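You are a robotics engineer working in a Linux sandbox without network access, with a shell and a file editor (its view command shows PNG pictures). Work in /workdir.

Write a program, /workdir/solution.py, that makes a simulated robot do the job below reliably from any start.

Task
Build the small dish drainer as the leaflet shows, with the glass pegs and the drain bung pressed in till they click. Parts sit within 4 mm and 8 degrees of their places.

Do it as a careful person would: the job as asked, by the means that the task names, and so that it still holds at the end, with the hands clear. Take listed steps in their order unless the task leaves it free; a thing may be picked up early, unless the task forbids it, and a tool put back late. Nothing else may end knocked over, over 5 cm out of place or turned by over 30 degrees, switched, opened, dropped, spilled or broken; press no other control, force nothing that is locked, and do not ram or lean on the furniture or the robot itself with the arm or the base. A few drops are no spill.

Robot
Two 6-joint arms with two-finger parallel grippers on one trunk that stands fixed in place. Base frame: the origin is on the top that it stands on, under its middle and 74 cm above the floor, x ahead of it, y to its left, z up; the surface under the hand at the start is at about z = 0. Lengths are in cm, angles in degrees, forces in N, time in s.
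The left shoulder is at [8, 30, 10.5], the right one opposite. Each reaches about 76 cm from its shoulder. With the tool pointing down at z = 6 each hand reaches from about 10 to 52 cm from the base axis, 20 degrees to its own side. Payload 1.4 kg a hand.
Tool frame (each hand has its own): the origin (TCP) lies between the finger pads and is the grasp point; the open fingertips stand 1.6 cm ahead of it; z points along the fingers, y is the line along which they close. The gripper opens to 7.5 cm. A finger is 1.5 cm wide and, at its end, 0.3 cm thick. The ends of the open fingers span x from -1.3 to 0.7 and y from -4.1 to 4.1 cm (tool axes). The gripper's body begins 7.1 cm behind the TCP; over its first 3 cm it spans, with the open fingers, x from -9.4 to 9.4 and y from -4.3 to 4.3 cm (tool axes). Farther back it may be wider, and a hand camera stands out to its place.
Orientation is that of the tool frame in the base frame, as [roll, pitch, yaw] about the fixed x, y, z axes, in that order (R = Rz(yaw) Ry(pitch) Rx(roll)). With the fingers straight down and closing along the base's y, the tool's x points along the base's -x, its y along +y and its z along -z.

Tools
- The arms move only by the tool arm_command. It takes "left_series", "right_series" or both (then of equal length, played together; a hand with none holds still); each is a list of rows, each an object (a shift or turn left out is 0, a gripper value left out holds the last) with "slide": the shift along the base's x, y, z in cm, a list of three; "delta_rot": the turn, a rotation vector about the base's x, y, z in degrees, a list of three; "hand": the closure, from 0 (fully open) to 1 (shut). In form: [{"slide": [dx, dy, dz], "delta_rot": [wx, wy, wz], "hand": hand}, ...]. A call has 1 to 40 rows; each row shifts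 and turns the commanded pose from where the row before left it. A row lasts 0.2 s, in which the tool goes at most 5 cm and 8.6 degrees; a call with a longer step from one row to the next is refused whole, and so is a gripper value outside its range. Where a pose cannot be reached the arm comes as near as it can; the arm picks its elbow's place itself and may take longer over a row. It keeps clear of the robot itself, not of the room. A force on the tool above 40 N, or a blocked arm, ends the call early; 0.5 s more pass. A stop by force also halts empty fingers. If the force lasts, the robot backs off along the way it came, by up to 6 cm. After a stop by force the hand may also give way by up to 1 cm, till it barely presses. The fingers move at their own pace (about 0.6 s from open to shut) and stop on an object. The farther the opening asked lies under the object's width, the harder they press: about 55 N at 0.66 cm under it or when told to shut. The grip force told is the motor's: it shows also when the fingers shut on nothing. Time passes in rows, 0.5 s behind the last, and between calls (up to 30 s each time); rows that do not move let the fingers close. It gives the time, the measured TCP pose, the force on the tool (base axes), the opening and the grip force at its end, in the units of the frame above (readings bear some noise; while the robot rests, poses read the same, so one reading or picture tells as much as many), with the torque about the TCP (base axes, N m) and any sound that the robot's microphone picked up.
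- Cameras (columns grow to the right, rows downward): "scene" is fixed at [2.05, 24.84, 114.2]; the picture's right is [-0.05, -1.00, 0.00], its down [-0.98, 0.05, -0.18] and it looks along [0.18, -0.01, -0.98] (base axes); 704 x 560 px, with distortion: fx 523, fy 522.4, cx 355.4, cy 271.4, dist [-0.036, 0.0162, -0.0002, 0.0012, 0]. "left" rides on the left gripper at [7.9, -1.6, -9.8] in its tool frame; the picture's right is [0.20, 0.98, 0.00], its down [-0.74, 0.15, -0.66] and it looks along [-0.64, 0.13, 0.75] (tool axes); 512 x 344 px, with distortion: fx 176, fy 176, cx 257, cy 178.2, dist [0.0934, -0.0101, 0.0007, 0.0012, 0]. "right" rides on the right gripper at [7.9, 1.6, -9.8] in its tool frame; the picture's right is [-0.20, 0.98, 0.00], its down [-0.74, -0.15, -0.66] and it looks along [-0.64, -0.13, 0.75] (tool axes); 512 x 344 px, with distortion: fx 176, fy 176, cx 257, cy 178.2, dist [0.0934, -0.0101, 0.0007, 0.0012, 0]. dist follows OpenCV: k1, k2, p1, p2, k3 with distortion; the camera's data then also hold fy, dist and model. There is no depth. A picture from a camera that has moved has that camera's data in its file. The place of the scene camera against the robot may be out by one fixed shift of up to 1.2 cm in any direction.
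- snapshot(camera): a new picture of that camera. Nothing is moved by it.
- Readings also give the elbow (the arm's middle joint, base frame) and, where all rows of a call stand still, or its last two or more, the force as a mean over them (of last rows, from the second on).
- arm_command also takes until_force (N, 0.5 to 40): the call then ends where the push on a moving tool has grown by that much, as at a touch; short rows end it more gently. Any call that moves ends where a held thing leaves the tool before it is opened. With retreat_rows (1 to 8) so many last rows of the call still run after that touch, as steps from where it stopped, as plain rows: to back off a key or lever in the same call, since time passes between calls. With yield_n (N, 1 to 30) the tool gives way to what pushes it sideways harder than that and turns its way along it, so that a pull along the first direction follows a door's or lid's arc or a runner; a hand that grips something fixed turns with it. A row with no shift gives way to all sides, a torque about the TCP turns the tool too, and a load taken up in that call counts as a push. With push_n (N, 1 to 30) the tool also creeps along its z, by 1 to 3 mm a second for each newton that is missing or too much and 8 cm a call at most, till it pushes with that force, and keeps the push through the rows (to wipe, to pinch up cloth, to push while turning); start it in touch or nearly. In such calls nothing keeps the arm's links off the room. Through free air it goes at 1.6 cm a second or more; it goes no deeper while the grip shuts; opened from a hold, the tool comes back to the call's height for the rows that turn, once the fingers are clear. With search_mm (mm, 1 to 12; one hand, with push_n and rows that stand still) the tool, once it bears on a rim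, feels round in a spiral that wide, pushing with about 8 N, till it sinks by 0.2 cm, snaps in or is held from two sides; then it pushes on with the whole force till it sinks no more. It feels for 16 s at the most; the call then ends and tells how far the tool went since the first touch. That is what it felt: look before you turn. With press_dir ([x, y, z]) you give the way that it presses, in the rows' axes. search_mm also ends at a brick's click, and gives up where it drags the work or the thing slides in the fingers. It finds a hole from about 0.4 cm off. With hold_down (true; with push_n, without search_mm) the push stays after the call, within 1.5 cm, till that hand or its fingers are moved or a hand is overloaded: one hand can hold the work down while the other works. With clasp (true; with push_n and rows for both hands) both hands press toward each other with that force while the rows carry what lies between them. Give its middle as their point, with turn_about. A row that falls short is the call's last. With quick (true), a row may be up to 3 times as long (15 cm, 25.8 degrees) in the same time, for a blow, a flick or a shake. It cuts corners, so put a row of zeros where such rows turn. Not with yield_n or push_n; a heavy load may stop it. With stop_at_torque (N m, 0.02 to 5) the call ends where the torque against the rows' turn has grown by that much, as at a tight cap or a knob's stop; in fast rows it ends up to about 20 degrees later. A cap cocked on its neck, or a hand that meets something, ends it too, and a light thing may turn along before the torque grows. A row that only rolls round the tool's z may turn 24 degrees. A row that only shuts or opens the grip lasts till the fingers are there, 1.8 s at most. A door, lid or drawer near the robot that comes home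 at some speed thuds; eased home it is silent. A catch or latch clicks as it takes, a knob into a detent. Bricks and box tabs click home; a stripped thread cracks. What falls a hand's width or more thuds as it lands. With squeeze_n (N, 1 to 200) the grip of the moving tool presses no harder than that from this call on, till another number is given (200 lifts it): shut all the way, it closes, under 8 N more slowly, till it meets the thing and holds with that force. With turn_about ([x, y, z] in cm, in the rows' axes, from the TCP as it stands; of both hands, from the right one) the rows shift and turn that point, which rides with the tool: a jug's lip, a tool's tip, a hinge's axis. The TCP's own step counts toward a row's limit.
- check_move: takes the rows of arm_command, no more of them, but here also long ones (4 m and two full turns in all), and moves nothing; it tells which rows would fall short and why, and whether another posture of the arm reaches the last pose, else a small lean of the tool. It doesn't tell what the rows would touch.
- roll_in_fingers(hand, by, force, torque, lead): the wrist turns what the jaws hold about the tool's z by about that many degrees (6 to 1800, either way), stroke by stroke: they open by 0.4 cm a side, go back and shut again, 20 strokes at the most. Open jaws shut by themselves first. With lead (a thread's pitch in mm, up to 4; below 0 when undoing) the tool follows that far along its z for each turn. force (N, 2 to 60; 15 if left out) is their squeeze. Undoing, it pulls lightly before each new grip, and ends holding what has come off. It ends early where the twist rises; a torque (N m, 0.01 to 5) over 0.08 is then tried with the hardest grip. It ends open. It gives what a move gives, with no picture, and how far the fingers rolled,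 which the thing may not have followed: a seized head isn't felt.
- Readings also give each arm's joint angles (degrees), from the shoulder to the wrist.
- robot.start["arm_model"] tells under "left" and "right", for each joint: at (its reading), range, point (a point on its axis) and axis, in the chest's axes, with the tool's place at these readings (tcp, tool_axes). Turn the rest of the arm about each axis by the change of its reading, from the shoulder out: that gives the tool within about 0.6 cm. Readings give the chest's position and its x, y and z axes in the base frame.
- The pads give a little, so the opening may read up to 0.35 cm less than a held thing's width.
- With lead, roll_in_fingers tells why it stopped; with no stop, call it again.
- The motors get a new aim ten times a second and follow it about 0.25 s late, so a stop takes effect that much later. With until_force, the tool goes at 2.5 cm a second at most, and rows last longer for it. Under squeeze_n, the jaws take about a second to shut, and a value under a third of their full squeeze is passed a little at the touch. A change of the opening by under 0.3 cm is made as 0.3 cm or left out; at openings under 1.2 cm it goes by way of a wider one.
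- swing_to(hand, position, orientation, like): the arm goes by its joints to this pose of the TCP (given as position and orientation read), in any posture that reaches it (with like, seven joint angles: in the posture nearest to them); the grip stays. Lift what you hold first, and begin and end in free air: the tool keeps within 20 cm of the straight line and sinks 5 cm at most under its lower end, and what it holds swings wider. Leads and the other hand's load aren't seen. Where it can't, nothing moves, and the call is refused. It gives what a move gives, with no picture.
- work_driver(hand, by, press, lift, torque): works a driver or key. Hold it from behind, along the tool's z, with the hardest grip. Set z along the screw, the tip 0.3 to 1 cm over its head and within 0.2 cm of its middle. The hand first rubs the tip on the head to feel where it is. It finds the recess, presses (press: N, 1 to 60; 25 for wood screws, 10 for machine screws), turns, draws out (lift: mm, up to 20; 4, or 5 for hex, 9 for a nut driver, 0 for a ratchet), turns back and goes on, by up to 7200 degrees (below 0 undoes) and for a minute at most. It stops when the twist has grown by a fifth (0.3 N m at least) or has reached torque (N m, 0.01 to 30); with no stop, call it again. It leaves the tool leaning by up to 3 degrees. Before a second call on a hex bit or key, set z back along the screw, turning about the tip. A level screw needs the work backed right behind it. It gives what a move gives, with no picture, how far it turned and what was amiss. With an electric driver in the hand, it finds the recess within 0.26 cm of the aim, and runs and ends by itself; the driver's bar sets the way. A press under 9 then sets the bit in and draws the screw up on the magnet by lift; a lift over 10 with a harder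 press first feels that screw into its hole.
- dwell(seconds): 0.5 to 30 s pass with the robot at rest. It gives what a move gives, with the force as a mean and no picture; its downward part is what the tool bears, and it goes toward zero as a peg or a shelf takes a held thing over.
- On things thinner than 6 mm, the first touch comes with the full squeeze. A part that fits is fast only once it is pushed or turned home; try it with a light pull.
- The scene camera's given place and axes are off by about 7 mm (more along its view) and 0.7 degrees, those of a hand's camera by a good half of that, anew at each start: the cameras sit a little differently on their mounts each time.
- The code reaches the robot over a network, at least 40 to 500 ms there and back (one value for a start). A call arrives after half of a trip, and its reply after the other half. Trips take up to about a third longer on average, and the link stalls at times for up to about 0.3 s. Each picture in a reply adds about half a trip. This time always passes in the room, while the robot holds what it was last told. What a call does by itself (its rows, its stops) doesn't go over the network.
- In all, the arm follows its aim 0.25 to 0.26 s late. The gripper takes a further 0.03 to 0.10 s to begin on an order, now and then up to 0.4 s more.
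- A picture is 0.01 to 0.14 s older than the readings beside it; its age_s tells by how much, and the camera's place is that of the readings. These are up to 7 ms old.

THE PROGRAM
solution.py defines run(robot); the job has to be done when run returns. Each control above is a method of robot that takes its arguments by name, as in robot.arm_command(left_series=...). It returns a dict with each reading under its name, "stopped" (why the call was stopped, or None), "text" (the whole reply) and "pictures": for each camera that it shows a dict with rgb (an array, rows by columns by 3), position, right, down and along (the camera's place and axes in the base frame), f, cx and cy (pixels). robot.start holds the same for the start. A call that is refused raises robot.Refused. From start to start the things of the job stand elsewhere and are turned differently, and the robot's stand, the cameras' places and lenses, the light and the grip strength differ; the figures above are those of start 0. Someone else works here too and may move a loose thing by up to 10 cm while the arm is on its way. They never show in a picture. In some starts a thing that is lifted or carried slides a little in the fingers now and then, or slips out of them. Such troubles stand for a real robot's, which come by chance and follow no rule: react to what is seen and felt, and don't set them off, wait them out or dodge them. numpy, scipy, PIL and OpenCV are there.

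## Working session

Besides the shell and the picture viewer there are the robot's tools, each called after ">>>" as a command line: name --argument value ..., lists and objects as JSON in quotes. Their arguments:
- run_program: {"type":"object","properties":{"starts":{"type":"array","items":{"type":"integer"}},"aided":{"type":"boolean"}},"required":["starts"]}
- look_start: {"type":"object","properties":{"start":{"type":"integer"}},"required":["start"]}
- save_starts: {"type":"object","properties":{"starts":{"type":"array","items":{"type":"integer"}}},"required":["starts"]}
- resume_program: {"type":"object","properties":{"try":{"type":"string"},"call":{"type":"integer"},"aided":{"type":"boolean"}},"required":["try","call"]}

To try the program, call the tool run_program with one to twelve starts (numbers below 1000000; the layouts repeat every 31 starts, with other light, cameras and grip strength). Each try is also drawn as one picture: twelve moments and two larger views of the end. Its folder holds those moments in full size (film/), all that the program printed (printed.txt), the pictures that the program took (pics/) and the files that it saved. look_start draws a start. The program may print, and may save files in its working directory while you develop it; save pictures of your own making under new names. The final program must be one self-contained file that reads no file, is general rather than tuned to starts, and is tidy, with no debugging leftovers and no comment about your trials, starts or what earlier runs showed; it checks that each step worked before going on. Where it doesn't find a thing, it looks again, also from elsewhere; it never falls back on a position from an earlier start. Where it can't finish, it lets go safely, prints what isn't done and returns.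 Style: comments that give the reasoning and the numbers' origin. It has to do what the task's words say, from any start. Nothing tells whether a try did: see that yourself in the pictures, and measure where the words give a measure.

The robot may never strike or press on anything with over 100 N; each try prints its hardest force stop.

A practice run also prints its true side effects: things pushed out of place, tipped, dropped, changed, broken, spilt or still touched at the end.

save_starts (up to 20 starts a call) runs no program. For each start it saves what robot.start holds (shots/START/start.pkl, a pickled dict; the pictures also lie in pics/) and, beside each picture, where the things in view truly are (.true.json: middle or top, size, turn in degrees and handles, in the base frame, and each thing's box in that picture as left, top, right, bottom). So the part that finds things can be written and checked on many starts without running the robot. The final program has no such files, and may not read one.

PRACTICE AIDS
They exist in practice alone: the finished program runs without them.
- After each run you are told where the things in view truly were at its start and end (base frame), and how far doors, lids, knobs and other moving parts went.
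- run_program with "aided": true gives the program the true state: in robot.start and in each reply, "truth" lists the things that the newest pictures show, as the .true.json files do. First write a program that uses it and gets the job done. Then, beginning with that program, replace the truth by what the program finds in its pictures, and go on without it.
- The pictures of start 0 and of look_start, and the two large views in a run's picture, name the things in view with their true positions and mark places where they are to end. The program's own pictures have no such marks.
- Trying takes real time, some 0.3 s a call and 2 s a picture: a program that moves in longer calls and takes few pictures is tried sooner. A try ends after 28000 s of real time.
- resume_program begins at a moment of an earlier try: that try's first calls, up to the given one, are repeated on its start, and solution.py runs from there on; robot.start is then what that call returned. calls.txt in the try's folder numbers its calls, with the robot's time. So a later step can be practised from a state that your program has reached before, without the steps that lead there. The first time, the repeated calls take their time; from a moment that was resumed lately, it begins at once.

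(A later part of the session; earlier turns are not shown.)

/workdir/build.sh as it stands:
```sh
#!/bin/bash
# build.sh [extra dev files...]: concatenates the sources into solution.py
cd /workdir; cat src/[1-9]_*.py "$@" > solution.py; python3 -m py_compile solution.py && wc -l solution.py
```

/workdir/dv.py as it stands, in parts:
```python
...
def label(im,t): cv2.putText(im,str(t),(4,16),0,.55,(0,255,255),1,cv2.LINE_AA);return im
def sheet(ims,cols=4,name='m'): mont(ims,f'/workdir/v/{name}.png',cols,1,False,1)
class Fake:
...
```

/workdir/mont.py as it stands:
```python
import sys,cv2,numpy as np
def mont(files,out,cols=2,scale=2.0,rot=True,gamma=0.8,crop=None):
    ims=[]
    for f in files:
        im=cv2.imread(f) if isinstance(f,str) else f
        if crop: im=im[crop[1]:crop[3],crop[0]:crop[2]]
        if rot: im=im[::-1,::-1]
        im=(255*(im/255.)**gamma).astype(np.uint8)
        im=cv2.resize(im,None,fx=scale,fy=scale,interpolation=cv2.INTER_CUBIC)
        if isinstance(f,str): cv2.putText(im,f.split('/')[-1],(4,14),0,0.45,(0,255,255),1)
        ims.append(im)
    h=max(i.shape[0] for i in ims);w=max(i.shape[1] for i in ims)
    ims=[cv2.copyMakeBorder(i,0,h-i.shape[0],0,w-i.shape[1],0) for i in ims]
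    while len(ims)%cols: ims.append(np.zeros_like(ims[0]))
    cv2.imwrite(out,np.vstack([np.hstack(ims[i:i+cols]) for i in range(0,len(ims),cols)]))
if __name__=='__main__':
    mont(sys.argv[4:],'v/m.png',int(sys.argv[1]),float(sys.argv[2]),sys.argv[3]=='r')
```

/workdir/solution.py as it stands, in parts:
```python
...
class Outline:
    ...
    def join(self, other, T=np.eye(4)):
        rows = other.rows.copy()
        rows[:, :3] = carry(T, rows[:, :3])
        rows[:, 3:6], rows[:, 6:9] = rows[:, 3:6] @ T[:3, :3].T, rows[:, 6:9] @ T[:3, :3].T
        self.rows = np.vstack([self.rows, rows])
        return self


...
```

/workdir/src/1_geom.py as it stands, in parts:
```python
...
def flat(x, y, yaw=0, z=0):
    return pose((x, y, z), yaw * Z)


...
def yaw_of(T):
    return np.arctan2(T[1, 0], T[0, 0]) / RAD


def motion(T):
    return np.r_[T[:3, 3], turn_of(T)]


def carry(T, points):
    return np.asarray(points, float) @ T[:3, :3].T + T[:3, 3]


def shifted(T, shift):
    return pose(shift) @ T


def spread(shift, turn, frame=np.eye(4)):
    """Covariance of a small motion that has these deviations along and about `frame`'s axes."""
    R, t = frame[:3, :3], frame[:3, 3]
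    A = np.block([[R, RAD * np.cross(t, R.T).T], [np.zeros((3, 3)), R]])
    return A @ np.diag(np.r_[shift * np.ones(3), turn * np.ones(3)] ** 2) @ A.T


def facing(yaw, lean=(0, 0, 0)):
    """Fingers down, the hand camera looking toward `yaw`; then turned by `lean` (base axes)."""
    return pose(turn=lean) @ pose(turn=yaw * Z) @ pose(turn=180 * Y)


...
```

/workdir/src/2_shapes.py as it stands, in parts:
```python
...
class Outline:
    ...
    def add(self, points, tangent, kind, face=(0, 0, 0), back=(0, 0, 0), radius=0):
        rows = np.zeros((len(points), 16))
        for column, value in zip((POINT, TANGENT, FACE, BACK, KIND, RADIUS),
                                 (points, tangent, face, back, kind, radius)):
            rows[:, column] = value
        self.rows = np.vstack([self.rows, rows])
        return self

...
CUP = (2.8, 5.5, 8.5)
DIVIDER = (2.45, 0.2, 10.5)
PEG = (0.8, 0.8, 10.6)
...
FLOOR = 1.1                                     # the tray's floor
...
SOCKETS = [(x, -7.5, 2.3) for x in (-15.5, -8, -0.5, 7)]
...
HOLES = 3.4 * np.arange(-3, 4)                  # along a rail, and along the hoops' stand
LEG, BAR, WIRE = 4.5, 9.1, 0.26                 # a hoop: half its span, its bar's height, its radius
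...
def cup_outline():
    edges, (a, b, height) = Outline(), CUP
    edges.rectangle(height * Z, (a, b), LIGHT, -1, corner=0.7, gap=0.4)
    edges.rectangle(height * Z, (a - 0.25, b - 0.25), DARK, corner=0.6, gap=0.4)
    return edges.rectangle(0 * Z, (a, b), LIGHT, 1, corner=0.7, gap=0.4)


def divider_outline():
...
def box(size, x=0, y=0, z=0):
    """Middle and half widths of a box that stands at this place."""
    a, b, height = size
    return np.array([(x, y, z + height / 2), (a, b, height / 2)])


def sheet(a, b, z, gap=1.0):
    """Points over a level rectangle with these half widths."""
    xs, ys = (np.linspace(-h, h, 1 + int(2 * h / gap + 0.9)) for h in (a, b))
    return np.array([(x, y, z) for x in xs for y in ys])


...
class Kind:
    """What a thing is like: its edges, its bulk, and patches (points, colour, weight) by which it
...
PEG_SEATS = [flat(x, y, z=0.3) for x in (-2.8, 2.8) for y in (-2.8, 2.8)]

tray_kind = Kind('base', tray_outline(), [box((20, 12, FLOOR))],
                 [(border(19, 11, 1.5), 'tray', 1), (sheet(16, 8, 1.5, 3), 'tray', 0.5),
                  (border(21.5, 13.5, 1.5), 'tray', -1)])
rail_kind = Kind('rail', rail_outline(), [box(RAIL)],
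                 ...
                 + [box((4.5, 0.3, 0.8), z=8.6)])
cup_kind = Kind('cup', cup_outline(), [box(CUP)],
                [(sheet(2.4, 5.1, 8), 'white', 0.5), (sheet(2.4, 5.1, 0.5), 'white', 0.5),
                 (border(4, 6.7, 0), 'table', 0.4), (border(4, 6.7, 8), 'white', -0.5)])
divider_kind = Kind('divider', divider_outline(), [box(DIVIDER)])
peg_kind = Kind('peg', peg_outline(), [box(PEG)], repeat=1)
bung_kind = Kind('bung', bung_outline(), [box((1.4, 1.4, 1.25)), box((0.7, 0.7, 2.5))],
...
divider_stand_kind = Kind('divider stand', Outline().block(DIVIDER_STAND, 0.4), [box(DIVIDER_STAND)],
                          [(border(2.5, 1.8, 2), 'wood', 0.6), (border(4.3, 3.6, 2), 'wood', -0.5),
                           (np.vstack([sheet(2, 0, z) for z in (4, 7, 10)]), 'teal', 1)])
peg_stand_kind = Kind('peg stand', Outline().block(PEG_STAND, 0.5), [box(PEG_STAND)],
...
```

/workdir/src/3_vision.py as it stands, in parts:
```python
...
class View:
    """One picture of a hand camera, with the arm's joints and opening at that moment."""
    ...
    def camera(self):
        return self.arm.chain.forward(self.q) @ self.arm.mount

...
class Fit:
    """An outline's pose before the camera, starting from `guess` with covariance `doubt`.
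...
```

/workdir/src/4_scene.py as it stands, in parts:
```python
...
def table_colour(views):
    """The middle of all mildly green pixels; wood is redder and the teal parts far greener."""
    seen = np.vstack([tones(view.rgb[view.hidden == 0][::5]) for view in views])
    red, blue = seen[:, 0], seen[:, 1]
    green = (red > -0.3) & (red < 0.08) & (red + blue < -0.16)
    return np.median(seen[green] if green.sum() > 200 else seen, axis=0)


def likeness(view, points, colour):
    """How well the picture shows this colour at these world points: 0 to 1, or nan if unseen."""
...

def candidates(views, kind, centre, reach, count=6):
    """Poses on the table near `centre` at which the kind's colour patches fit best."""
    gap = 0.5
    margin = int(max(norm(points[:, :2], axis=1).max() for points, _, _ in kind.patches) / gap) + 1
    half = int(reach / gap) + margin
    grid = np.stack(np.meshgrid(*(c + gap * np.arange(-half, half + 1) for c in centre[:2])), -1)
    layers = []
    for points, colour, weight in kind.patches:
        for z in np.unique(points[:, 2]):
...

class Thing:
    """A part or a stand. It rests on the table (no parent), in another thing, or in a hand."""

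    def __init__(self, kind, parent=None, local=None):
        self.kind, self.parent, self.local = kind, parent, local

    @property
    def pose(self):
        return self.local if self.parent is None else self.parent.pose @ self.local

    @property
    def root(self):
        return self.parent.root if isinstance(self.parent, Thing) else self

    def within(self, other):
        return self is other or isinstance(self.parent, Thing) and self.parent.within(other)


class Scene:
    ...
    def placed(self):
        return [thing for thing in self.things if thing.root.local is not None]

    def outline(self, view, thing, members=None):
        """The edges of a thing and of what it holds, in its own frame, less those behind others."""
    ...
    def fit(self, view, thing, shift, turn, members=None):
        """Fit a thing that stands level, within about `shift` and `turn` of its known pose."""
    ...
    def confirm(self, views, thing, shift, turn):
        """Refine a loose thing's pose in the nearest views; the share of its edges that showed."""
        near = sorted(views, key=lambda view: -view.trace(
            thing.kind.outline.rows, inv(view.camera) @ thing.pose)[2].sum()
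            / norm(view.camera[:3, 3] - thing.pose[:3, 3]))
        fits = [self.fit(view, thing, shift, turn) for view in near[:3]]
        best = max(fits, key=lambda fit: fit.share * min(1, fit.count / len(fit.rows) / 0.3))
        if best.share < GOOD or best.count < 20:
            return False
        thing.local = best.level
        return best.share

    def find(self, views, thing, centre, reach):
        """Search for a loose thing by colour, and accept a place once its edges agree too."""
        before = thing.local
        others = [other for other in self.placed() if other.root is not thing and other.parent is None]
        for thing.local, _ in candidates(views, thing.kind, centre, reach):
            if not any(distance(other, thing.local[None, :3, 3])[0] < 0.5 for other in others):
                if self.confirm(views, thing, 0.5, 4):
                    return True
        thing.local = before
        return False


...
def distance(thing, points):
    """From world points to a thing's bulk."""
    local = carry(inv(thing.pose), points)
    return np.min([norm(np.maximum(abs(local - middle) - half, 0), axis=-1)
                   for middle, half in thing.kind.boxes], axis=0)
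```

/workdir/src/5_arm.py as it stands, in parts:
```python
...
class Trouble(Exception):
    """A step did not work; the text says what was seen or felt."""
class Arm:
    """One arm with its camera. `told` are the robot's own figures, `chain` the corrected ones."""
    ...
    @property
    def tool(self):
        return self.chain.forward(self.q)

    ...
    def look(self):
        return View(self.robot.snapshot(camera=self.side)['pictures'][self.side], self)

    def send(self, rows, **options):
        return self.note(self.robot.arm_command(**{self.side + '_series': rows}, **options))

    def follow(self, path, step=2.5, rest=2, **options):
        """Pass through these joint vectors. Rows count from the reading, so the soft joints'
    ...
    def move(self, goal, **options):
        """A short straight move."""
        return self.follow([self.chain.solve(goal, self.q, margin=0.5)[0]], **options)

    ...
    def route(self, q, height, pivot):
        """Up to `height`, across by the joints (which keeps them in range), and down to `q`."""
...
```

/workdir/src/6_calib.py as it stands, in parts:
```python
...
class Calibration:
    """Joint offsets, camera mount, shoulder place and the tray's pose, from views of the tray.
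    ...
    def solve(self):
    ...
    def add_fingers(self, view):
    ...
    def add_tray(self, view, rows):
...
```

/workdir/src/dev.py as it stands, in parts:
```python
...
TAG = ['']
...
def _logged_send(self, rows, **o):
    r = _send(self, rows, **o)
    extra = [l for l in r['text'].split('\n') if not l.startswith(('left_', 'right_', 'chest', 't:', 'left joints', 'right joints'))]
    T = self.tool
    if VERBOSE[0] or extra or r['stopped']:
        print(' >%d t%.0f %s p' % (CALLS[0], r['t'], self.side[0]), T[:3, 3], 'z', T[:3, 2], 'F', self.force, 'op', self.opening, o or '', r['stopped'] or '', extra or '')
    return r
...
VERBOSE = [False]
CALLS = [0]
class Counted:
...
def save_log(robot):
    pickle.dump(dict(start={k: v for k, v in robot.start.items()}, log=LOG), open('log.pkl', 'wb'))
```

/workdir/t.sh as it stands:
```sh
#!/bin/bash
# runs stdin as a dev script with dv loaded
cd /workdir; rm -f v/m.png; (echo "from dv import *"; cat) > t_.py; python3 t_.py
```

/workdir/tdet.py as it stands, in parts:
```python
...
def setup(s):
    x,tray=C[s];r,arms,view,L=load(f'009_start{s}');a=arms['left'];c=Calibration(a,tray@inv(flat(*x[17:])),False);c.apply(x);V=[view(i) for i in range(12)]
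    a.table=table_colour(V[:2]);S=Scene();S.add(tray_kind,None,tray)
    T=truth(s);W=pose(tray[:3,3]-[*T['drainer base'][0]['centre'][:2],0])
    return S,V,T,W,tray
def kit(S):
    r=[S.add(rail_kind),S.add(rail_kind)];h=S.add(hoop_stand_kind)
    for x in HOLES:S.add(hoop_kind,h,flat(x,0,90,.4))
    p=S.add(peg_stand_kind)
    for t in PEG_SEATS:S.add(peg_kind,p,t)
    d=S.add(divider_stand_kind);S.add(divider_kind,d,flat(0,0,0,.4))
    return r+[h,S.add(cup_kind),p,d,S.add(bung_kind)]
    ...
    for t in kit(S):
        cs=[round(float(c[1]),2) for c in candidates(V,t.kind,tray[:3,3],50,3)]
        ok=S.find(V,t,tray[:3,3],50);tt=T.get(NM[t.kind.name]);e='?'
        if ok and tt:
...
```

```bash
cd /workdir && python3 - <<'E'
s=open('src/2_shapes.py').read()
s=s.replace("""[box((20, 12, FLOOR))],""","""[box((20, 12, FLOOR))]
                 + [box((20, 0.25, 2.15), y=y) for y in (-11.75, 11.75)]
                 + [box((0.25, 12, 2.15), x=x) for x in (-19.75, 19.75)],""")
s=s.replace("""divider_kind = Kind('divider', divider_outline(), [box(DIVIDER)])""","""divider_kind = Kind('divider', divider_outline(), [box(DIVIDER)],
                    [(np.vstack([sheet(2, 0, z) for z in (3.5, 6.5, 9.5)]), 'teal', 1)])""")
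s=s.replace("""[box(PEG)], repeat=1)""","""[box(PEG)], [(np.outer((3, 6, 9), Z), 'teal', 0.3)], repeat=1)""")
s=s.replace("""'wood', -0.5),
                           (np.vstack([sheet(2, 0, z) for z in (4, 7, 10)]), 'teal', 1)])""","""'wood', -0.5)])""")
open('src/2_shapes.py','w').write(s)
s=open('src/4_scene.py').read()
i=s.index("def candidates");j=s.index("class Thing")
s=s[:i]+'''def candidates(views, patches, repeat, centre, reach, others, count=5):
    """Poses on the free table near `centre` at which these colour patches fit best."""
    gap = 0.5
    margin = int(max(norm(points[:, :2], axis=1).max() for points, _, _ in patches) / gap) + 1
    half = int(reach / gap) + margin
    grid = np.stack(np.meshgrid(*(c + gap * np.arange(-half, half + 1) for c in centre[:2]), [0]), -1)[:, :, 0]
    layers = {}
    for points, colour, weight in patches:
        for point in points:
            layers.setdefault((colour, round(point[2], 1)), []).append([*point, weight / len(points)])
    yaws = np.arange(0, repeat, min(10, 120 / margin))
    scores = np.zeros((len(yaws), *grid.shape[:2]), np.float32)
    for (colour, z), points in layers.items():
        points = np.array(points)
        seen = np.array([likeness(view, grid + z * Z, colour) for view in views])
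        sights, seen = (~np.isnan(seen)).sum(0), np.nan_to_num(seen)
        # Bare table is often hidden behind things, so one sight of it is enough.
        layer = seen.max(0) if colour == 'table' else seen.sum(0) / np.maximum(sights, 1)
        layer = np.where(sights > 0, layer, 0.25).astype(np.float32)
        for score, yaw in zip(scores, yaws):
            column, row, _ = (margin + carry(flat(0, 0, yaw), points[:, :3]) / gap).round().astype(int).T
            kernel = np.zeros((2 * margin + 1,) * 2, np.float32)
            np.add.at(kernel, (row, column), points[:, 3])
            score += cv2.filter2D(layer, -1, kernel)
    free = abs(grid - centre)[..., :2].max(-1) <= reach
    for other in others:
        free &= distance(other, grid) > 0.7
    best = free * scores.max(0) / sum(max(weight, 0) for _, _, weight in patches)
    for _ in range(count):
        row, column = np.unravel_index(best.argmax(), best.shape)
        if best[row, column] < 0.35:
            return
        yield flat(*grid[row, column, :2], yaws[scores[:, row, column].argmax()])
        best[norm(grid - grid[row, column], axis=-1) < 2 + 0.15 * margin * gap] = 0


'''+s[j:]
s=s.replace("""        for thing.local, _ in candidates(views, thing.kind, centre, reach):
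            if not any(distance(other, thing.local[None, :3, 3])[0] < 0.5 for other in others):
                if self.confirm(views, thing, 0.5, 4):
                    return True
""","""        patches = list(thing.kind.patches)
        for part in self.things:
            if part.parent is thing and thing.kind is not tray_kind:
                patches += [(carry(part.local, points), *rest) for points, *rest in part.kind.patches]
        for thing.local in candidates(views, patches, thing.kind.repeat, centre, reach, others):
            if self.confirm(views, thing, 0.5, 4):
                return True
""")
s=s.replace("fit.count / len(fit.rows) / 0.3","fit.count / (1 + 0.3 * len(fit.rows))")
open('src/4_scene.py','w').write(s)
s=open('tdet.py').read()
s=s.replace("        cs=[round(float(c[1]),2) for c in candidates(V,t.kind,tray[:3,3],50,3)]\n","").replace("{cs} ","");open('tdet.py','w').write(s)
s=open('src/5_arm.py').read()
s=s.replace("    def tool(self):","    def pose(self):");open('src/5_arm.py','w').write(s)
s=open('src/dev.py').read()
s=s.replace("T = self.tool","T = self.pose");open('src/dev.py','w').write(s)
E
python3 tdet.py | cut -c1-200
cat > src/7_plan.py <<'E'


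# ---------------------------------------------------------------------------------------------
# How each kind of part is taken and seated
# ---------------------------------------------------------------------------------------------

def hand_bulk(opening):
    """Points about 1 cm apart over the fingers and the underside of the body and camera."""
    points = list(sheet(9.6, 4.3, -7.1, 1.2))
    for z in np.linspace(1.6, -6.6, 10):
        far = np.interp(-z, (-1.6, -0.8, 3.5, 6.6), (-1.0, -1.2, -5.1, -9.0))
        thick = np.interp(-z, (-1.6, 1.4, 5.3), (0.3, 0.8, 2.5))
        points += itertools.product(np.linspace(0.6, far, 3 + int(-far)),
                                    np.outer((-1, 1), (opening / 2, opening / 2 + thick)).flat, [z])
    return np.array(points)


def grips(height, yaws, slides=(0,), leans=(0,), rolls=(0,), depth=0):
    """Tool poses in a part's frame, each with its cost. The tool slides along its x, leans about
    the closing line and rolls about its x, all through the point `depth` ahead of the TCP."""
    return [(abs(slide) + abs(lean) / 8 + abs(roll) / 8,
             pose(height * Z) @ facing(yaw) @ pose(slide * X) @ pose(turn=roll * X)
             @ pose(turn=lean * Y) @ pose(-depth * Z))
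            for yaw, slide, lean, roll in itertools.product(yaws, slides, leans, rolls)]


def either(*sizes):
    return [0, *sizes, *(-size for size in sizes)]


class Handling:
    """`width` between the pads, `opening` on the way in and out, `lift` that frees the part from
    where it stands, `entry` by which it sinks into its seat, `press` (N) that sends it home, and
    `play`: how far it may shift and turn in the fingers (tool axes)."""

    def __init__(self, grips, width, opening, lift, entry, press, play, squeeze=200):
        self.grips, self.width, self.opening, self.squeeze = grips, width, opening, squeeze
        self.lift, self.entry, self.press, self.play = lift, entry, press, play


ROUND = range(0, 360, 20)
FLAT_PLAY = ((0.3, 0.05, 0.15), (0.8, 2.5, 0.8))
HANDLING = {
    rail_kind: Handling(grips(0.45, (0, 180), either(2, 4), either(10, 20), depth=1.6),
                        2.2, 3.2, 2.5, 1.2, 8, FLAT_PLAY),
    hoop_kind: Handling(grips(BAR, (0, 180), (0,), either(10, 20), either(10, 20, 30), depth=0.4),
                        0.55, 2.6, 3.2, 1.5, 10, ((0.3, 0.05, 0.15), (3, 2.5, 1))),
    cup_kind: Handling(grips(7.3, (90, 270), either(1.5), either(10, 20)),
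                       5.6, 7.3, 2.5, 1.0, 8, FLAT_PLAY, squeeze=25),
    divider_kind: Handling(grips(9.3, (0, 180), (0,), either(10, 20, 30), depth=0.5),
                           0.4, 2.6, 2.6, 8.2, 10, FLAT_PLAY),
    peg_kind: Handling(grips(9.2, ROUND, (0,), either(10, 20, 30), depth=0.4),
                       1.4, 3.2, 2.0, 1.2, 28, ((0.3, 0.05, 0.15), (1, 2.5, 0.01))),
    bung_kind: Handling(grips(1.45, ROUND, (0,), either(10), depth=1.6),
                        1.4, 3.4, 2.0, 0.9, 28, ((0.3, 0.05, 0.1), (1.5, 3, 0.01)))}


def clearance(scene, points, ignore):
    others = [thing for thing in scene.placed() if thing not in ignore]
    return min(distance(thing, points).min() for thing in others)


def plan(scene, arms, part, seat):
    """The arm, the grip and the part's final pose that suit both the taking and the seating."""
    how = HANDLING[part.kind]
    bulk, seats = hand_bulk(how.opening), [seat @ flat(0, 0, yaw) for yaw in range(0, 360, max(20, part.kind.repeat))]
    known = {}

    def strain(arm, T, rise):
        """What speaks against the tool being at T and `rise` above it; infinite if it cannot."""
        key = arm, rise, T.round(3).tobytes()
        if key not in known:
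            known[key] = np.inf
            room = min(clearance(scene, carry(T @ pose(-back * Z), bulk), [part]) for back in (0, 2))
            if room > 0.1:
                q, miss = arm.chain.solve(T)
                if miss < 0.05 and arm.chain.solve(shifted(T, rise * Z), q)[1] < 0.05:
                    known[key] = 8 * max(0, 1 - room) + (q[5] / 90) ** 4
        return known[key]

    best = (np.inf,)
    for extra, arm in arms:
        for cost, grip in sorted(how.grips, key=lambda grip: grip[0]):
            if extra + cost < best[0]:
                cost += extra + strain(arm, part.pose @ grip, how.lift)
                for goal in seats:
                    if cost < best[0]:
                        total = cost + strain(arm, goal @ grip, how.entry + 1)
                        if total < best[0]:
                            best = total, arm, grip, goal
    if best[0] == np.inf:
        raise Trouble(f'no grip on the {part.kind.name} can be reached')
    return best[1:]
E
./t.sh <<'E'
import tdet,time
from tdet import *
for s in (1,0,5,17,23,12):
    S,V,T,W,tray=setup(s);K=kit(S);a=V[0].arm;o=[];t0=time.time()
    for t in K:S.find(V,t,tray[:3,3],50)
    B=S.things[0];P=lambda k:[t for t in S.things if t.kind is k]
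    seq=list(zip(K[:2],[flat(-4.5,y,0,FLOOR) for y in(9,0)]))+list(zip(sorted(P(hoop_kind),key=lambda t:t.pose[0,3]),[flat(-4.5-x,4.5,90,1.4) for x in HOLES]))+[(K[3],flat(15,4.5,0,FLOOR)),(P(divider_kind)[0],flat(15,4.5,0,1.35))]+list(zip(P(peg_kind),[flat(x,y,0,1.1) for x,y,z in SOCKETS]))+[(K[-1],flat(15,-7.5,0,.7))]
    for p,seat in seq:
        try:
            arm,g,goal=plan(S,[(0,a)],p,tray@seat);A=p.pose@g;G=goal@g
            o.append('%s %d/%d>%d t%d'%(p.kind.name[:3],a.chain.solve(A)[0][5],yaw_of(A@pose(turn=180*Y)),yaw_of(G@pose(turn=180*Y)),np.degrees(np.arccos(-A[2,2].clip(-1,1)))))
        except Trouble as e:o.append(p.kind.name+' FAIL');goal=tray@seat
        p.parent=B;p.local=inv(tray)@goal
    print(s,', '.join(o),'%.0fs'%(time.time()-t0))
E
```

```text
1 rail 1.00 e0.1 | rail 0.94 e0.2 | hoop stand 0.91 e0.2 | cup 0.91 e0.2 | peg stand 1.00 e0.1 | divider stand 0.77 e0.2 | bung 0.79 e? 3s
0 rail 1.00 e0.4 | rail 1.00 e0.2 | hoop stand 0.92 e0.5 | cup 0.97 e0.6 | peg stand 0.95 e0.4 | divider stand 0.66 e0.7 | bung 0.83 e? 3s
5 rail 1.00 e0.1 | rail 1.00 e0.1 | hoop stand 0.87 e0.7 | cup 0.86 e0.5 | peg stand 0.96 e0.1 | divider stand 0.69 e0.3 | bung 0.90 e0.2 3s
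16 rail 1.00 e0.2 | rail 1.00 e0.2 | hoop stand 0.93 e0.1 | cup 0.86 e0.4 | peg stand 1.00 e0.1 | divider stand 0.76 e0.0 | bung 0.79 e? 3s
17 rail 1.00 e0.0 | rail 1.00 e0.1 | hoop stand 0.90 e0.3 | cup 0.78 e0.2 | peg stand 1.00 e0.1 | divider stand NO e? | bung 0.88 e? 3s
19 rail 1.00 e0.1 | rail 1.00 e0.2 | hoop stand 0.89 e0.1 | cup 0.98 e0.6 | peg stand 0.98 e0.0 | divider stand 0.63 e2.5 | bung 0.81 e? 3s
26 rail 1.00 e0.1 | rail 1.00 e0.1 | hoop stand 0.91 e0.1 | cup 0.90 e0.3 | peg stand 1.00 e0.1 | divider stand 0.79 e0.3 | bung 0.92 e? 3s
23 rail 1.00 e0.3 | rail 0.98 e0.2 | hoop stand 0.89 e1.5 | cup 0.77 e0.6 | peg stand 0.98 e0.1 | divider stand 0.00 e0.4 | bung 0.92 e0.3 3s
12 rail 1.00 e0.3 | rail 1.00 e0.5 | hoop stand 0.90 e0.5 | cup 0.75 e0.6 | peg stand 0.97 e0.4 | divider stand 0.73 e0.8 | bung 0.88 e? 3s
20 rail 1.00 e0.4 | rail 0.99 e0.2 | hoop stand 0.86 e0.2 | cup 0.75 e0.3 | peg stand 0.95 e0.3 | divider stand 0.65 e0.4 | bung 0.83 e0.3 3sTraceback (most recent call last):
  File "/workdir/t_.py", line 11, in <module>
    arm,g,goal=plan(S,[(0,a)],p,tray@seat);A=p.pose@g;G=goal@g
               ~~~~^^^^^^^^^^^^^^^^^^^^^^^
  File "/workdir/src/7_plan.py", line 66, in plan
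    bulk, seats = hand_bulk(how.opening), [seat @ flat(0, 0, yaw) for yaw in range(0, 360, max(20, part.kind.repeat))]
                  ~~~~~~~~~^^^^^^^^^^^^^
  File "/workdir/src/7_plan.py", line 9, in hand_bulk
    points = list(sheet(9.6, 4.3, -7.1, 1.2))
                  ~~~~~^^^^^^^^^^^^^^^^^^^^^
TypeError: sheet() takes from 1 to 3 positional arguments but 4 were given
```

```bash
cd /workdir && sed -i 's/^def sheet(ims/def page(ims/' dv.py && cat > tplan.py <<'E'
from tdet import *
for s in eval(sys.argv[1]):
    S,V,T,W,tray=setup(s);K=kit(S);a=V[0].arm;o=[];t0=time.time()
    for t in K:S.find(V,t,tray[:3,3],50)
    B=S.things[0];P=lambda k:[t for t in S.things if t.kind is k]
    seq=list(zip(K[:2],[flat(-4.5,y,0,FLOOR) for y in(9,0)]))+list(zip(sorted(P(hoop_kind),key=lambda t:t.pose[0,3]),[flat(-4.5-x,4.5,90,1.4) for x in HOLES]))+[(K[3],flat(15,4.5,0,FLOOR)),(P(divider_kind)[0],flat(15,4.5,0,1.35))]+list(zip(P(peg_kind),[flat(x,y,0,1.1) for x,y,z in SOCKETS]))+[(K[-1],flat(15,-7.5,0,.7))]
    for p,seat in seq:
        if p.root.local is None: continue
        try:
            arm,g,goal=plan(S,[(0,a)],p,tray@seat);A=p.pose@g;G=goal@g
            o.append('%s %d/%d>%d t%d'%(p.kind.name[:3],a.chain.solve(A)[0][5],yaw_of(A@pose(turn=180*Y)),yaw_of(G@pose(turn=180*Y)),np.degrees(np.arccos(-A[2,2].clip(-1,1)))))
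        except Trouble as e:o.append(p.kind.name+' FAIL');goal=tray@seat
        p.parent=B;p.local=inv(tray)@goal
    print(s,', '.join(o),'%.0fs'%(time.time()-t0))
E
python3 tplan.py "(1,0,5,23,12,16)"
```

```text
1 rai 62/91>89 t0, rai -60/-92>89 t0, hoo 7/85>0 t0, hoo 12/85>0 t0, hoo 17/85>0 t0, hoo 21/85>0 t0, hoo 22/85>0 t10, hoo 26/85>0 t10, hoo 30/85>0 t10, cup 60/3>0 t0, divider FAIL, peg 45/0>49 t0, peg 3/-40>29 t0, peg -90/-140>9 t0, peg -37/-80>-30 t0, bun -5/-79>-150 t0 5s
0 rai 62/90>91 t0, rai -64/-89>91 t0, hoo 28/100>1 t10, hoo 32/100>1 t10, hoo 41/100>1 t10, hoo 42/102>2 t14, hoo 46/102>2 t14, hoo 48/104>4 t22, hoo 53/104>4 t22, cup 52/4>1 t0, divider FAIL, peg 7/-34>51 t19, peg -7/-54>31 t10, peg 1/-34>11 t10, peg 59/25>-28 t0, bun 8/-60>-148 t0 6s
5 rai 59/89>78 t0, rai -72/-89>78 t0, hoo 9/92>-11 t10, hoo 14/92>-11 t10, hoo 19/92>-11 t10, hoo 23/92>-11 t10, hoo 27/92>-11 t10, hoo 31/92>-11 t10, hoo 33/94>-9 t14, cup 53/8>-11 t0, divider FAIL, peg -72/-119>58 t0, peg -2/-39>38 t0, peg -4/-39>38 t10, peg -44/-79>-1 t0, bun -2/-80>-161 t10 6s
23 rai 55/87>86 t0, rai -64/-90>86 t0, hoo 0/83>-3 t0, hoo 5/83>-3 t0, hoo 11/83>-3 t10, hoo 16/83>-3 t10, hoo 21/83>-3 t10, hoo 25/83>-3 t10, hoo 30/83>-3 t10, cup 64/0>-3 t0, divider FAIL, peg 67/25>46 t0, peg 6/-34>26 t0, peg 7/-34>6 t10, peg -72/-114>-13 t0, bun -7/-79>-153 t0 5s
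12 rai -60/-89>85 t0, rai 65/91>85 t0, hoo 19/88>-4 t0, hoo 24/88>-4 t0, hoo 25/88>-4 t10, hoo 29/88>-4 t10, hoo 33/88>-4 t10, hoo 39/89>-2 t14, hoo 43/89>-2 t14, cup 58/1>-4 t0, divider FAIL, peg 3/-48>45 t19, peg 2/-48>25 t10, peg -3/-48>-14 t19, peg -4/-48>-34 t10, bun 4/-80>-154 t0 6s
16 rai -77/-90>-90 t0, rai -51/-87>-90 t19, hoo 59/98>0 t10, hoo 66/98>0 t0, hoo 69/98>0 t0, hoo 71/98>0 t0, hoo 72/98>0 t0, hoo 74/98>0 t0, hoo 75/98>0 t0, cup FAIL, divider FAIL, peg FAIL, peg 16/-38>-50 t30, peg FAIL, peg FAIL, bung FAIL 10s
```

```bash
cd /workdir && python3 - <<'E'
s=open('src/2_shapes.py').read()
s=s.replace("""cup_kind = Kind('cup', cup_outline(), [box(CUP)],""","""cup_kind = Kind('cup', cup_outline(), [box((2.8, 5.5, 0.25))]
                + [box((0.13, 5.5, 8.5), x) for x in (-2.67, 2.67)]
                + [box((2.8, 0.13, 8.5), y=y) for y in (-5.37, 5.37)],""")
open('src/2_shapes.py','w').write(s)
s=open('src/5_arm.py').read()
s=s.replace("""        return View(self.robot.snapshot(camera=self.side)['pictures'][self.side], self)
""","""        view = View(self.robot.snapshot(camera=self.side)['pictures'][self.side], self)
        self.q = view.q
        return view
""")
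open('src/5_arm.py','w').write(s)
E
python3 tplan.py "(1,0,5,23,12,20)" | grep -o 'cup [^,]*, [^,]*,'
cat > src/8_job.py <<'E'


# ---------------------------------------------------------------------------------------------
# The job
# ---------------------------------------------------------------------------------------------

OVER_ALL = 14               # nothing on the table stands higher than 12 cm
FINGERTIP = np.array([0, 0, 1.65])

# Tool places (tray frame) and headings from which the left camera sees the tray and the kit.
TRAY_VIEWS = [(0, -4, 18, 0), (-8, -2, 13, -70), (8, -3, 13, 80), (0, 8, 14, 0)]
KIT_VIEWS = [(-20, -6, 20, 70), (-16, 6, 19, 10), (16, 4, 19, -25), (30, -2, 19, -50), (21, -12, 21, -75)]


class Job:
    def __init__(self, robot):
        self.robot, self.scene = robot, Scene()
        self.left, self.right = Arm(robot, 'left'), Arm(robot, 'right')
        add = self.scene.add
        self.tray = add(tray_kind)
        self.rails = [add(rail_kind), add(rail_kind)]
        stand = add(hoop_stand_kind)
        self.hoops = [add(hoop_kind, stand, flat(x, 0, 90, 0.4)) for x in HOLES]
        self.cup = add(cup_kind)
        stand = add(peg_stand_kind)
        self.pegs = [add(peg_kind, stand, seat) for seat in PEG_SEATS]
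        self.divider = add(divider_kind, add(divider_stand_kind), flat(0, 0, 0, 0.4))
        self.bung = add(bung_kind)

    # ----- moving about

    def held(self, arm):
        return next((thing for thing in self.scene.things if thing.parent is arm), None)

    def travel(self, arm, goal, height=OVER_ALL):
        part = self.held(arm)
        pivot = part.local[:3, 3] if part else FINGERTIP
        reply = arm.follow(arm.route(arm.chain.solve(goal, pivot=pivot)[0], height, pivot), rest=3)
        if reply['stopped']:
            raise Trouble(f"the arm was stopped on its way ({reply['stopped']})")

    def look_from(self, arm, x, y, z, heading):
        place = carry(self.tray.pose, (x, y, z))
        self.travel(arm, shifted(facing(yaw_of(self.tray.pose) + 90 + heading), place), min(z - 2, OVER_ALL))
        return arm.look()

    # ----- finding things

    def survey(self):
        arm, tray = self.left, self.tray
        views = [arm.look()]
        self.travel(arm, shifted(facing(0), (21, 24, 19)))
        views.append(arm.look())
        arm.table = table_colour(views)
        tray.local = next(candidates(views, tray_kind.patches, 180, np.array([28, 22, 0]), 25, []))
        if yaw_of(tray.local) > 0:
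            tray.local = tray.local @ flat(0, 0, 180)
        calibration = Calibration(arm, tray.pose, False)
        for view in views:
            calibration.add_fingers(view)
        for place in TRAY_VIEWS + KIT_VIEWS:
            views.append(self.look_from(arm, *place))
            fit = calibration.add_tray(views[-1], tray_kind.outline.rows)
            tray.local = calibration.tray
        shares = [calibration.add_tray(view, tray_kind.outline.rows).share for view in views]
        tray.local = calibration.tray
        arm.table = table_colour(views)
        print('cal', np.array(shares), calibration.x[:6])
        for thing in self.scene.things:
            if thing.local is None:
                found = self.scene.find(views, thing, tray.pose[:3, 3], 50)
                print(thing.kind.name, found and (thing.pose[:2, 3], round(yaw_of(thing.pose))), end='; ')
        print()

    def sight_tray(self, view):
        """The tray as this picture places it, which is what counts for a hand this near."""
        fit = self.scene.fit(view, self.tray, 0.15, 0.4, [self.tray])
        self.tray.local = fit.level
        self.fits = [fit]
        return fit.seen

    def sight_seated(self, view, part, tray):
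        guess = inv(view.camera) @ tray @ inv(self.tray.pose) @ part.pose
        fit = Fit(view, self.scene.outline(view, part, [part]), guess, spread((0.1, 0.1, 0.1), 0.5))
        return fit

    def sight_held(self, view, part):
        doubt = spread(*HANDLING[part.kind].play, inv(part.local))
        fit = Fit(view, self.scene.outline(view, part), inv(view.arm.mount) @ part.local, doubt)
        return fit

    # ----- taking and seating

    def take(self, part, seat):
        how = HANDLING[part.kind]
        arm, grip, goal = plan(self.scene, [(0, self.left)], part, seat)
        arm.grip(how.opening)
        self.travel(arm, part.pose @ grip @ pose(-5 * Z))
        for back in (1.5, 0):
            TAG[0] = f'pre {part.kind.name}'
            fit = self.scene.fit(arm.look(), part.root, 0.3, 1.5)
            part.root.local = fit.level
            print(' pre %.2f %d' % (fit.share, fit.count), fit.step)
            arm.move(part.pose @ grip @ pose(-back * Z), step=1)
        arm.grip(0, squeeze_n=how.squeeze)
        TAG[0] = f'shut {part.kind.name}'
        view = arm.look()
        part.parent, part.local = arm, inv(arm.pose) @ part.pose
        print(' shut', arm.opening, motion(grip @ part.local))
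        arm.move(shifted(arm.pose, how.lift * Z), step=0.7)
        TAG[0] = f'lifted {part.kind.name}'
        fit = self.sight_held(arm.look(), part)
        print(' held %.2f %d' % (fit.share, fit.count), fit.step, arm.opening, arm.force)
        return arm, goal

    def align(self, arm, part, seat, height, rounds):
        for k in range(rounds + 1):
            TAG[0] = f'align {part.kind.name}'
            view = arm.look()
            tray = self.sight_tray(view)
            fit = self.sight_held(view, part)
            local = arm.mount @ fit.pose
            goal = tray @ seat
            off = motion(inv(goal) @ arm.pose @ local)
            print(' v%d tray %.2f %d held %.2f %d' % (view.n, self.fits[0].share, self.fits[0].count, fit.share, fit.count), fit.step, 'off', off)
            if k == rounds or norm(off[:2]) < 0.04 and abs(off[2] - height) < 0.2 and abs(off[5]) < 0.3:
                break
            arm.move(shifted(goal, height * Z) @ inv(local), step=0.7)
        return goal, local
E
cat > ex2.py <<'E'
def put(j, part, seat, parent=None):
    how=HANDLING[part.kind]
    print('==',part.kind.name,CALLS[0])
    arm,goal=j.take(part,j.tray.pose@seat)
    seat=inv(j.tray.pose)@goal
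    j.travel(arm,shifted(goal,(how.entry+2.5)*Z)@inv(part.local))
    goal,local=j.align(arm,part,seat,how.entry+.5,3)
    VERBOSE[0]=True
    arm.move(shifted(goal,-.4*Z)@inv(local),step=.4)
    j.align(arm,part,seat,0,0)
    arm.send([{}]*8,push_n=how.press,press_dir=[0,0,-1])
    j.align(arm,part,seat,0,0)
    arm.grip(how.opening)
    VERBOSE[0]=False
    part.parent,part.local=j.tray,seat
    arm.move(arm.pose@pose(-4*Z),step=1)
    TAG[0]='placed '+part.kind.name
    v=arm.look();f=j.sight_seated(v,part,j.sight_tray(v));print(' placed v%d %.2f %d'%(v.n,f.share,f.count),f.step)
def run(robot):
    robot=Counted(robot)
    try:
        j=Job(robot);j.survey()
        for r,y in zip(j.rails,(9,0)):put(j,r,flat(-4.5,y,0,FLOOR))
        for h,x in zip(sorted(j.hoops,key=lambda t:t.pose[0,3])[:2],HOLES):put(j,h,flat(-4.5-x,4.5,90,1.4))
    finally: save_log(robot)
E
./build.sh src/dev.py ex2.py
```

```text
cup 60/3>0 t0, div -23/-87>-90 t19,
cup 52/4>1 t0, divider FAIL,
cup 53/8>-11 t0, divider FAIL,
cup 64/0>-3 t0, divider FAIL,
cup 58/1>-4 t0, div -31/-92>-94 t30,
cup 47/-3>1 t0, div -55/-112>-88 t30,
1124 solution.py
```

>>> run_program --starts '[1]'

```text
start 1: the program ran to its end; ended at 244 s after 124 calls; force stops 0; side effects: none; picture: runs/010_start1/film.png
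truly, at the start (base frame, cm): drainer base middle [26.7, 31.4, 1.2], turned -91.0 degrees; drainer rail middle [42.9, 47.7, 0.9], turned -88.0 degrees; drainer rail middle [44.8, 12.3, 0.9], turned -92.0 degrees; plate hoop middle [12.7, 63.9, 5.1], turned -5.0 degrees; plate hoop middle [16.1, 63.6, 5.1], turned -5.0 degrees; plate hoop middle [19.5, 63.3, 5.1], turned -5.0 degrees; plate hoop middle [22.8, 63.0, 5.1], turned -5.0 degrees; plate hoop middle [26.2, 62.8, 5.1], turned -5.0 degrees; plate hoop middle [29.6, 62.5, 5.1], turned -5.0 degrees; plate hoop middle [33.0, 62.2, 5.1], turned -5.0 degrees; cutlery cup middle [19.4, 4.5, 4.3], turned -87.0 degrees; cup divider middle [25.8, -5.5, 5.7], turned -83.0 degrees; glass peg middle [32.9, 6.3, 5.6], turned -90.0 degrees; glass peg middle [38.5, 6.3, 5.6], turned -90.0 degrees; glass peg middle [32.9, 0.7, 5.6], turned -90.0 degrees; glass peg middle [38.5, 0.7, 5.6], turned -90.0 degrees
truly, at the end (base frame, cm): drainer base middle [26.7, 31.4, 1.2], turned -91.0 degrees; drainer rail middle [35.8, 35.8, 1.7], turned -91.0 degrees; drainer rail middle [26.8, 36.0, 1.7], turned 89.0 degrees; plate hoop middle [30.6, 13.4, 2.3], turned 89.0 degrees; plate hoop middle [31.2, 28.9, 5.5], turned -92.0 degrees; plate hoop middle [19.5, 63.3, 5.1], turned -5.0 degrees; plate hoop middle [22.8, 63.0, 5.1], turned -5.0 degrees; plate hoop middle [26.2, 62.8, 5.1], turned -5.0 degrees; plate hoop middle [29.6, 62.5, 5.1], turned -5.0 degrees; plate hoop middle [33.0, 62.2, 5.1], turned -5.0 degrees; cutlery cup middle [19.4, 4.5, 4.3], turned -87.0 degrees; cup divider middle [25.8, -5.5, 5.7], turned -83.0 degrees; glass peg middle [32.9, 6.3, 5.6], turned -90.0 degrees; glass peg middle [38.5, 6.3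, 5.6], turned -90.0 degrees; glass peg middle [32.9, 0.7, 5.6], turned -90.0 degrees; glass peg middle [38.5, 0.7, 5.6], turned -90.0 degrees
 [-0.04 -0.03 -0.01 -0.18  0.01 -0.17]
 pre 0.85 443 [-0.02 -0.14  0.07 -0.41  0.01  0.06]
 shut 0.48 [-0.06  0.02  0.   -0.09  0.22  0.16]
 held 0.98 44 [ 0.04  0.07  0.    0.37 -0.26  0.07] 0.48 [-0.1 -2.8 -2.4]
 v37 tray 0.99 124 held 0.84 44 [ 0.28  0.25  0.07  1.53 -1.34  0.14] off [ 0.33  0.33  4.01  1.76 -1.71 -0.22]
 v38 tray 1.00 115 held 0.89 44 [-0.12 -0.    0.04  0.05  0.58 -0.16] off [-0.3  -0.26  1.92 -1.28  1.52 -0.39]
 v39 tray 1.00 118 held 0.87 45 [-0.13  0.1   0.06  0.73  1.37  0.02] off [-0.47 -0.04  2.05 -0.2   1.65 -0.06]
 v40 tray 1.00 122 held 0.88 48 [ 0.17  0.21  0.1   1.44 -0.7   0.38] off [ 0.21  0.14  2.    0.81 -1.84  0.59]
 >93 t190 l p [29.84 26.03 11.48] z [-0.01  0.01 -1.  ] F [ 3.5 -0.3 31.3] op 0.48   
 v41 tray 0.99 118 held 0.88 42 [ 0.13  0.08  0.09  0.59 -1.06  0.03] off [ 0.62 -0.02  1.17  0.06 -0.79  0.07]
 >95 t193 l p [29.99 26.01 11.99] z [-0.01  0.01 -1.  ] F [ 2.5 -0.9 13.1] op 0.48 {'push_n': 10, 'press_dir': [0, 0, -1]}  
 v42 tray 1.00 123 held 0.84 44 [-0.04  0.08  0.07  0.58 -0.15  0.02] off [ 0.7  -0.06  1.19 -0.22 -0.79  0.03]
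 >97 t196 l p [29.93 26.02 12.07] z [-0.01  0.01 -1.  ] F [ 0.7 -0.1  1. ] op 2.57   
 placed v43 0.32 92 [-0.05  0.06  0.   -0.11 -0.11  0.05]
== hoop 99
 pre 0.79 502 [ 0.05 -0.17 -0.08 -0.11 -0.05  0.08]
 pre 0.84 474 [ 0.07 -0.1  -0.01 -0.21  0.09  0.15]
 shut 0.49 [-0.16 -0.    0.21 -0.11  0.46 -0.13]
 held 0.89 45 [ 0.14  0.15 -0.03  0.76 -0.42  0.25] 0.49 [-0.8 -2.  -2.1]
 v48 tray 0.98 134 held 0.86 44 [-0.6  -0.35  0.03 -2.12  3.72  0.09] off [-0.31  0.02  4.07 -1.77  2.76  0.35]
 v49 tray 0.98 122 held 0.86 44 [0.01 0.05 0.05 0.34 0.21 0.47] off [ 0.48  0.2   1.95  1.69 -3.28  0.67]
 v50 tray 0.97 115 held 0.84 44 [ 0.15  0.07  0.05  0.47 -1.04  0.77] off [ 0.2   0.22  1.89  0.93 -1.59  0.07]
 v51 tray 0.97 114 held 0.93 42 [-0.04 -0.03  0.06 -0.11 -1.11  0.54] off [-0.16 -0.1   2.   -0.47 -0.05 -0.53]
 >118 t236 l p [30.37 29.43 11.15] z [ 0.03  0.   -1.  ] F [ 2.7 -1.5 27.5] op 0.48   
 v52 tray 0.96 106 held 0.95 40 [ 0.09 -0.22  0.03 -1.21 -0.01 -0.33] off [-0.52 -0.24  0.96 -1.57  3.05 -1.4 ]
 >120 t239 l p [31.24 29.42 10.88] z [ 0.06  0.   -1.  ] F [ 1.3 -1.1  3.4] op 0.45 {'push_n': 10, 'press_dir': [0, 0, -1]}  
 v53 tray 0.97 102 held 0.82 39 [ 0.68 -0.26  0.06 -1.51 -5.03  0.47] off [-0.8  -0.28  0.23 -1.82 -1.18 -0.47]
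 >122 t241 l p [30.58 29.5  10.82] z [ 0.03  0.   -1.  ] F [1.1 0.8 0.8] op 2.56   
 placed v54 0.82 88 [ 0.13  0.05 -0.04 -1.77  0.27 -0.06]
```

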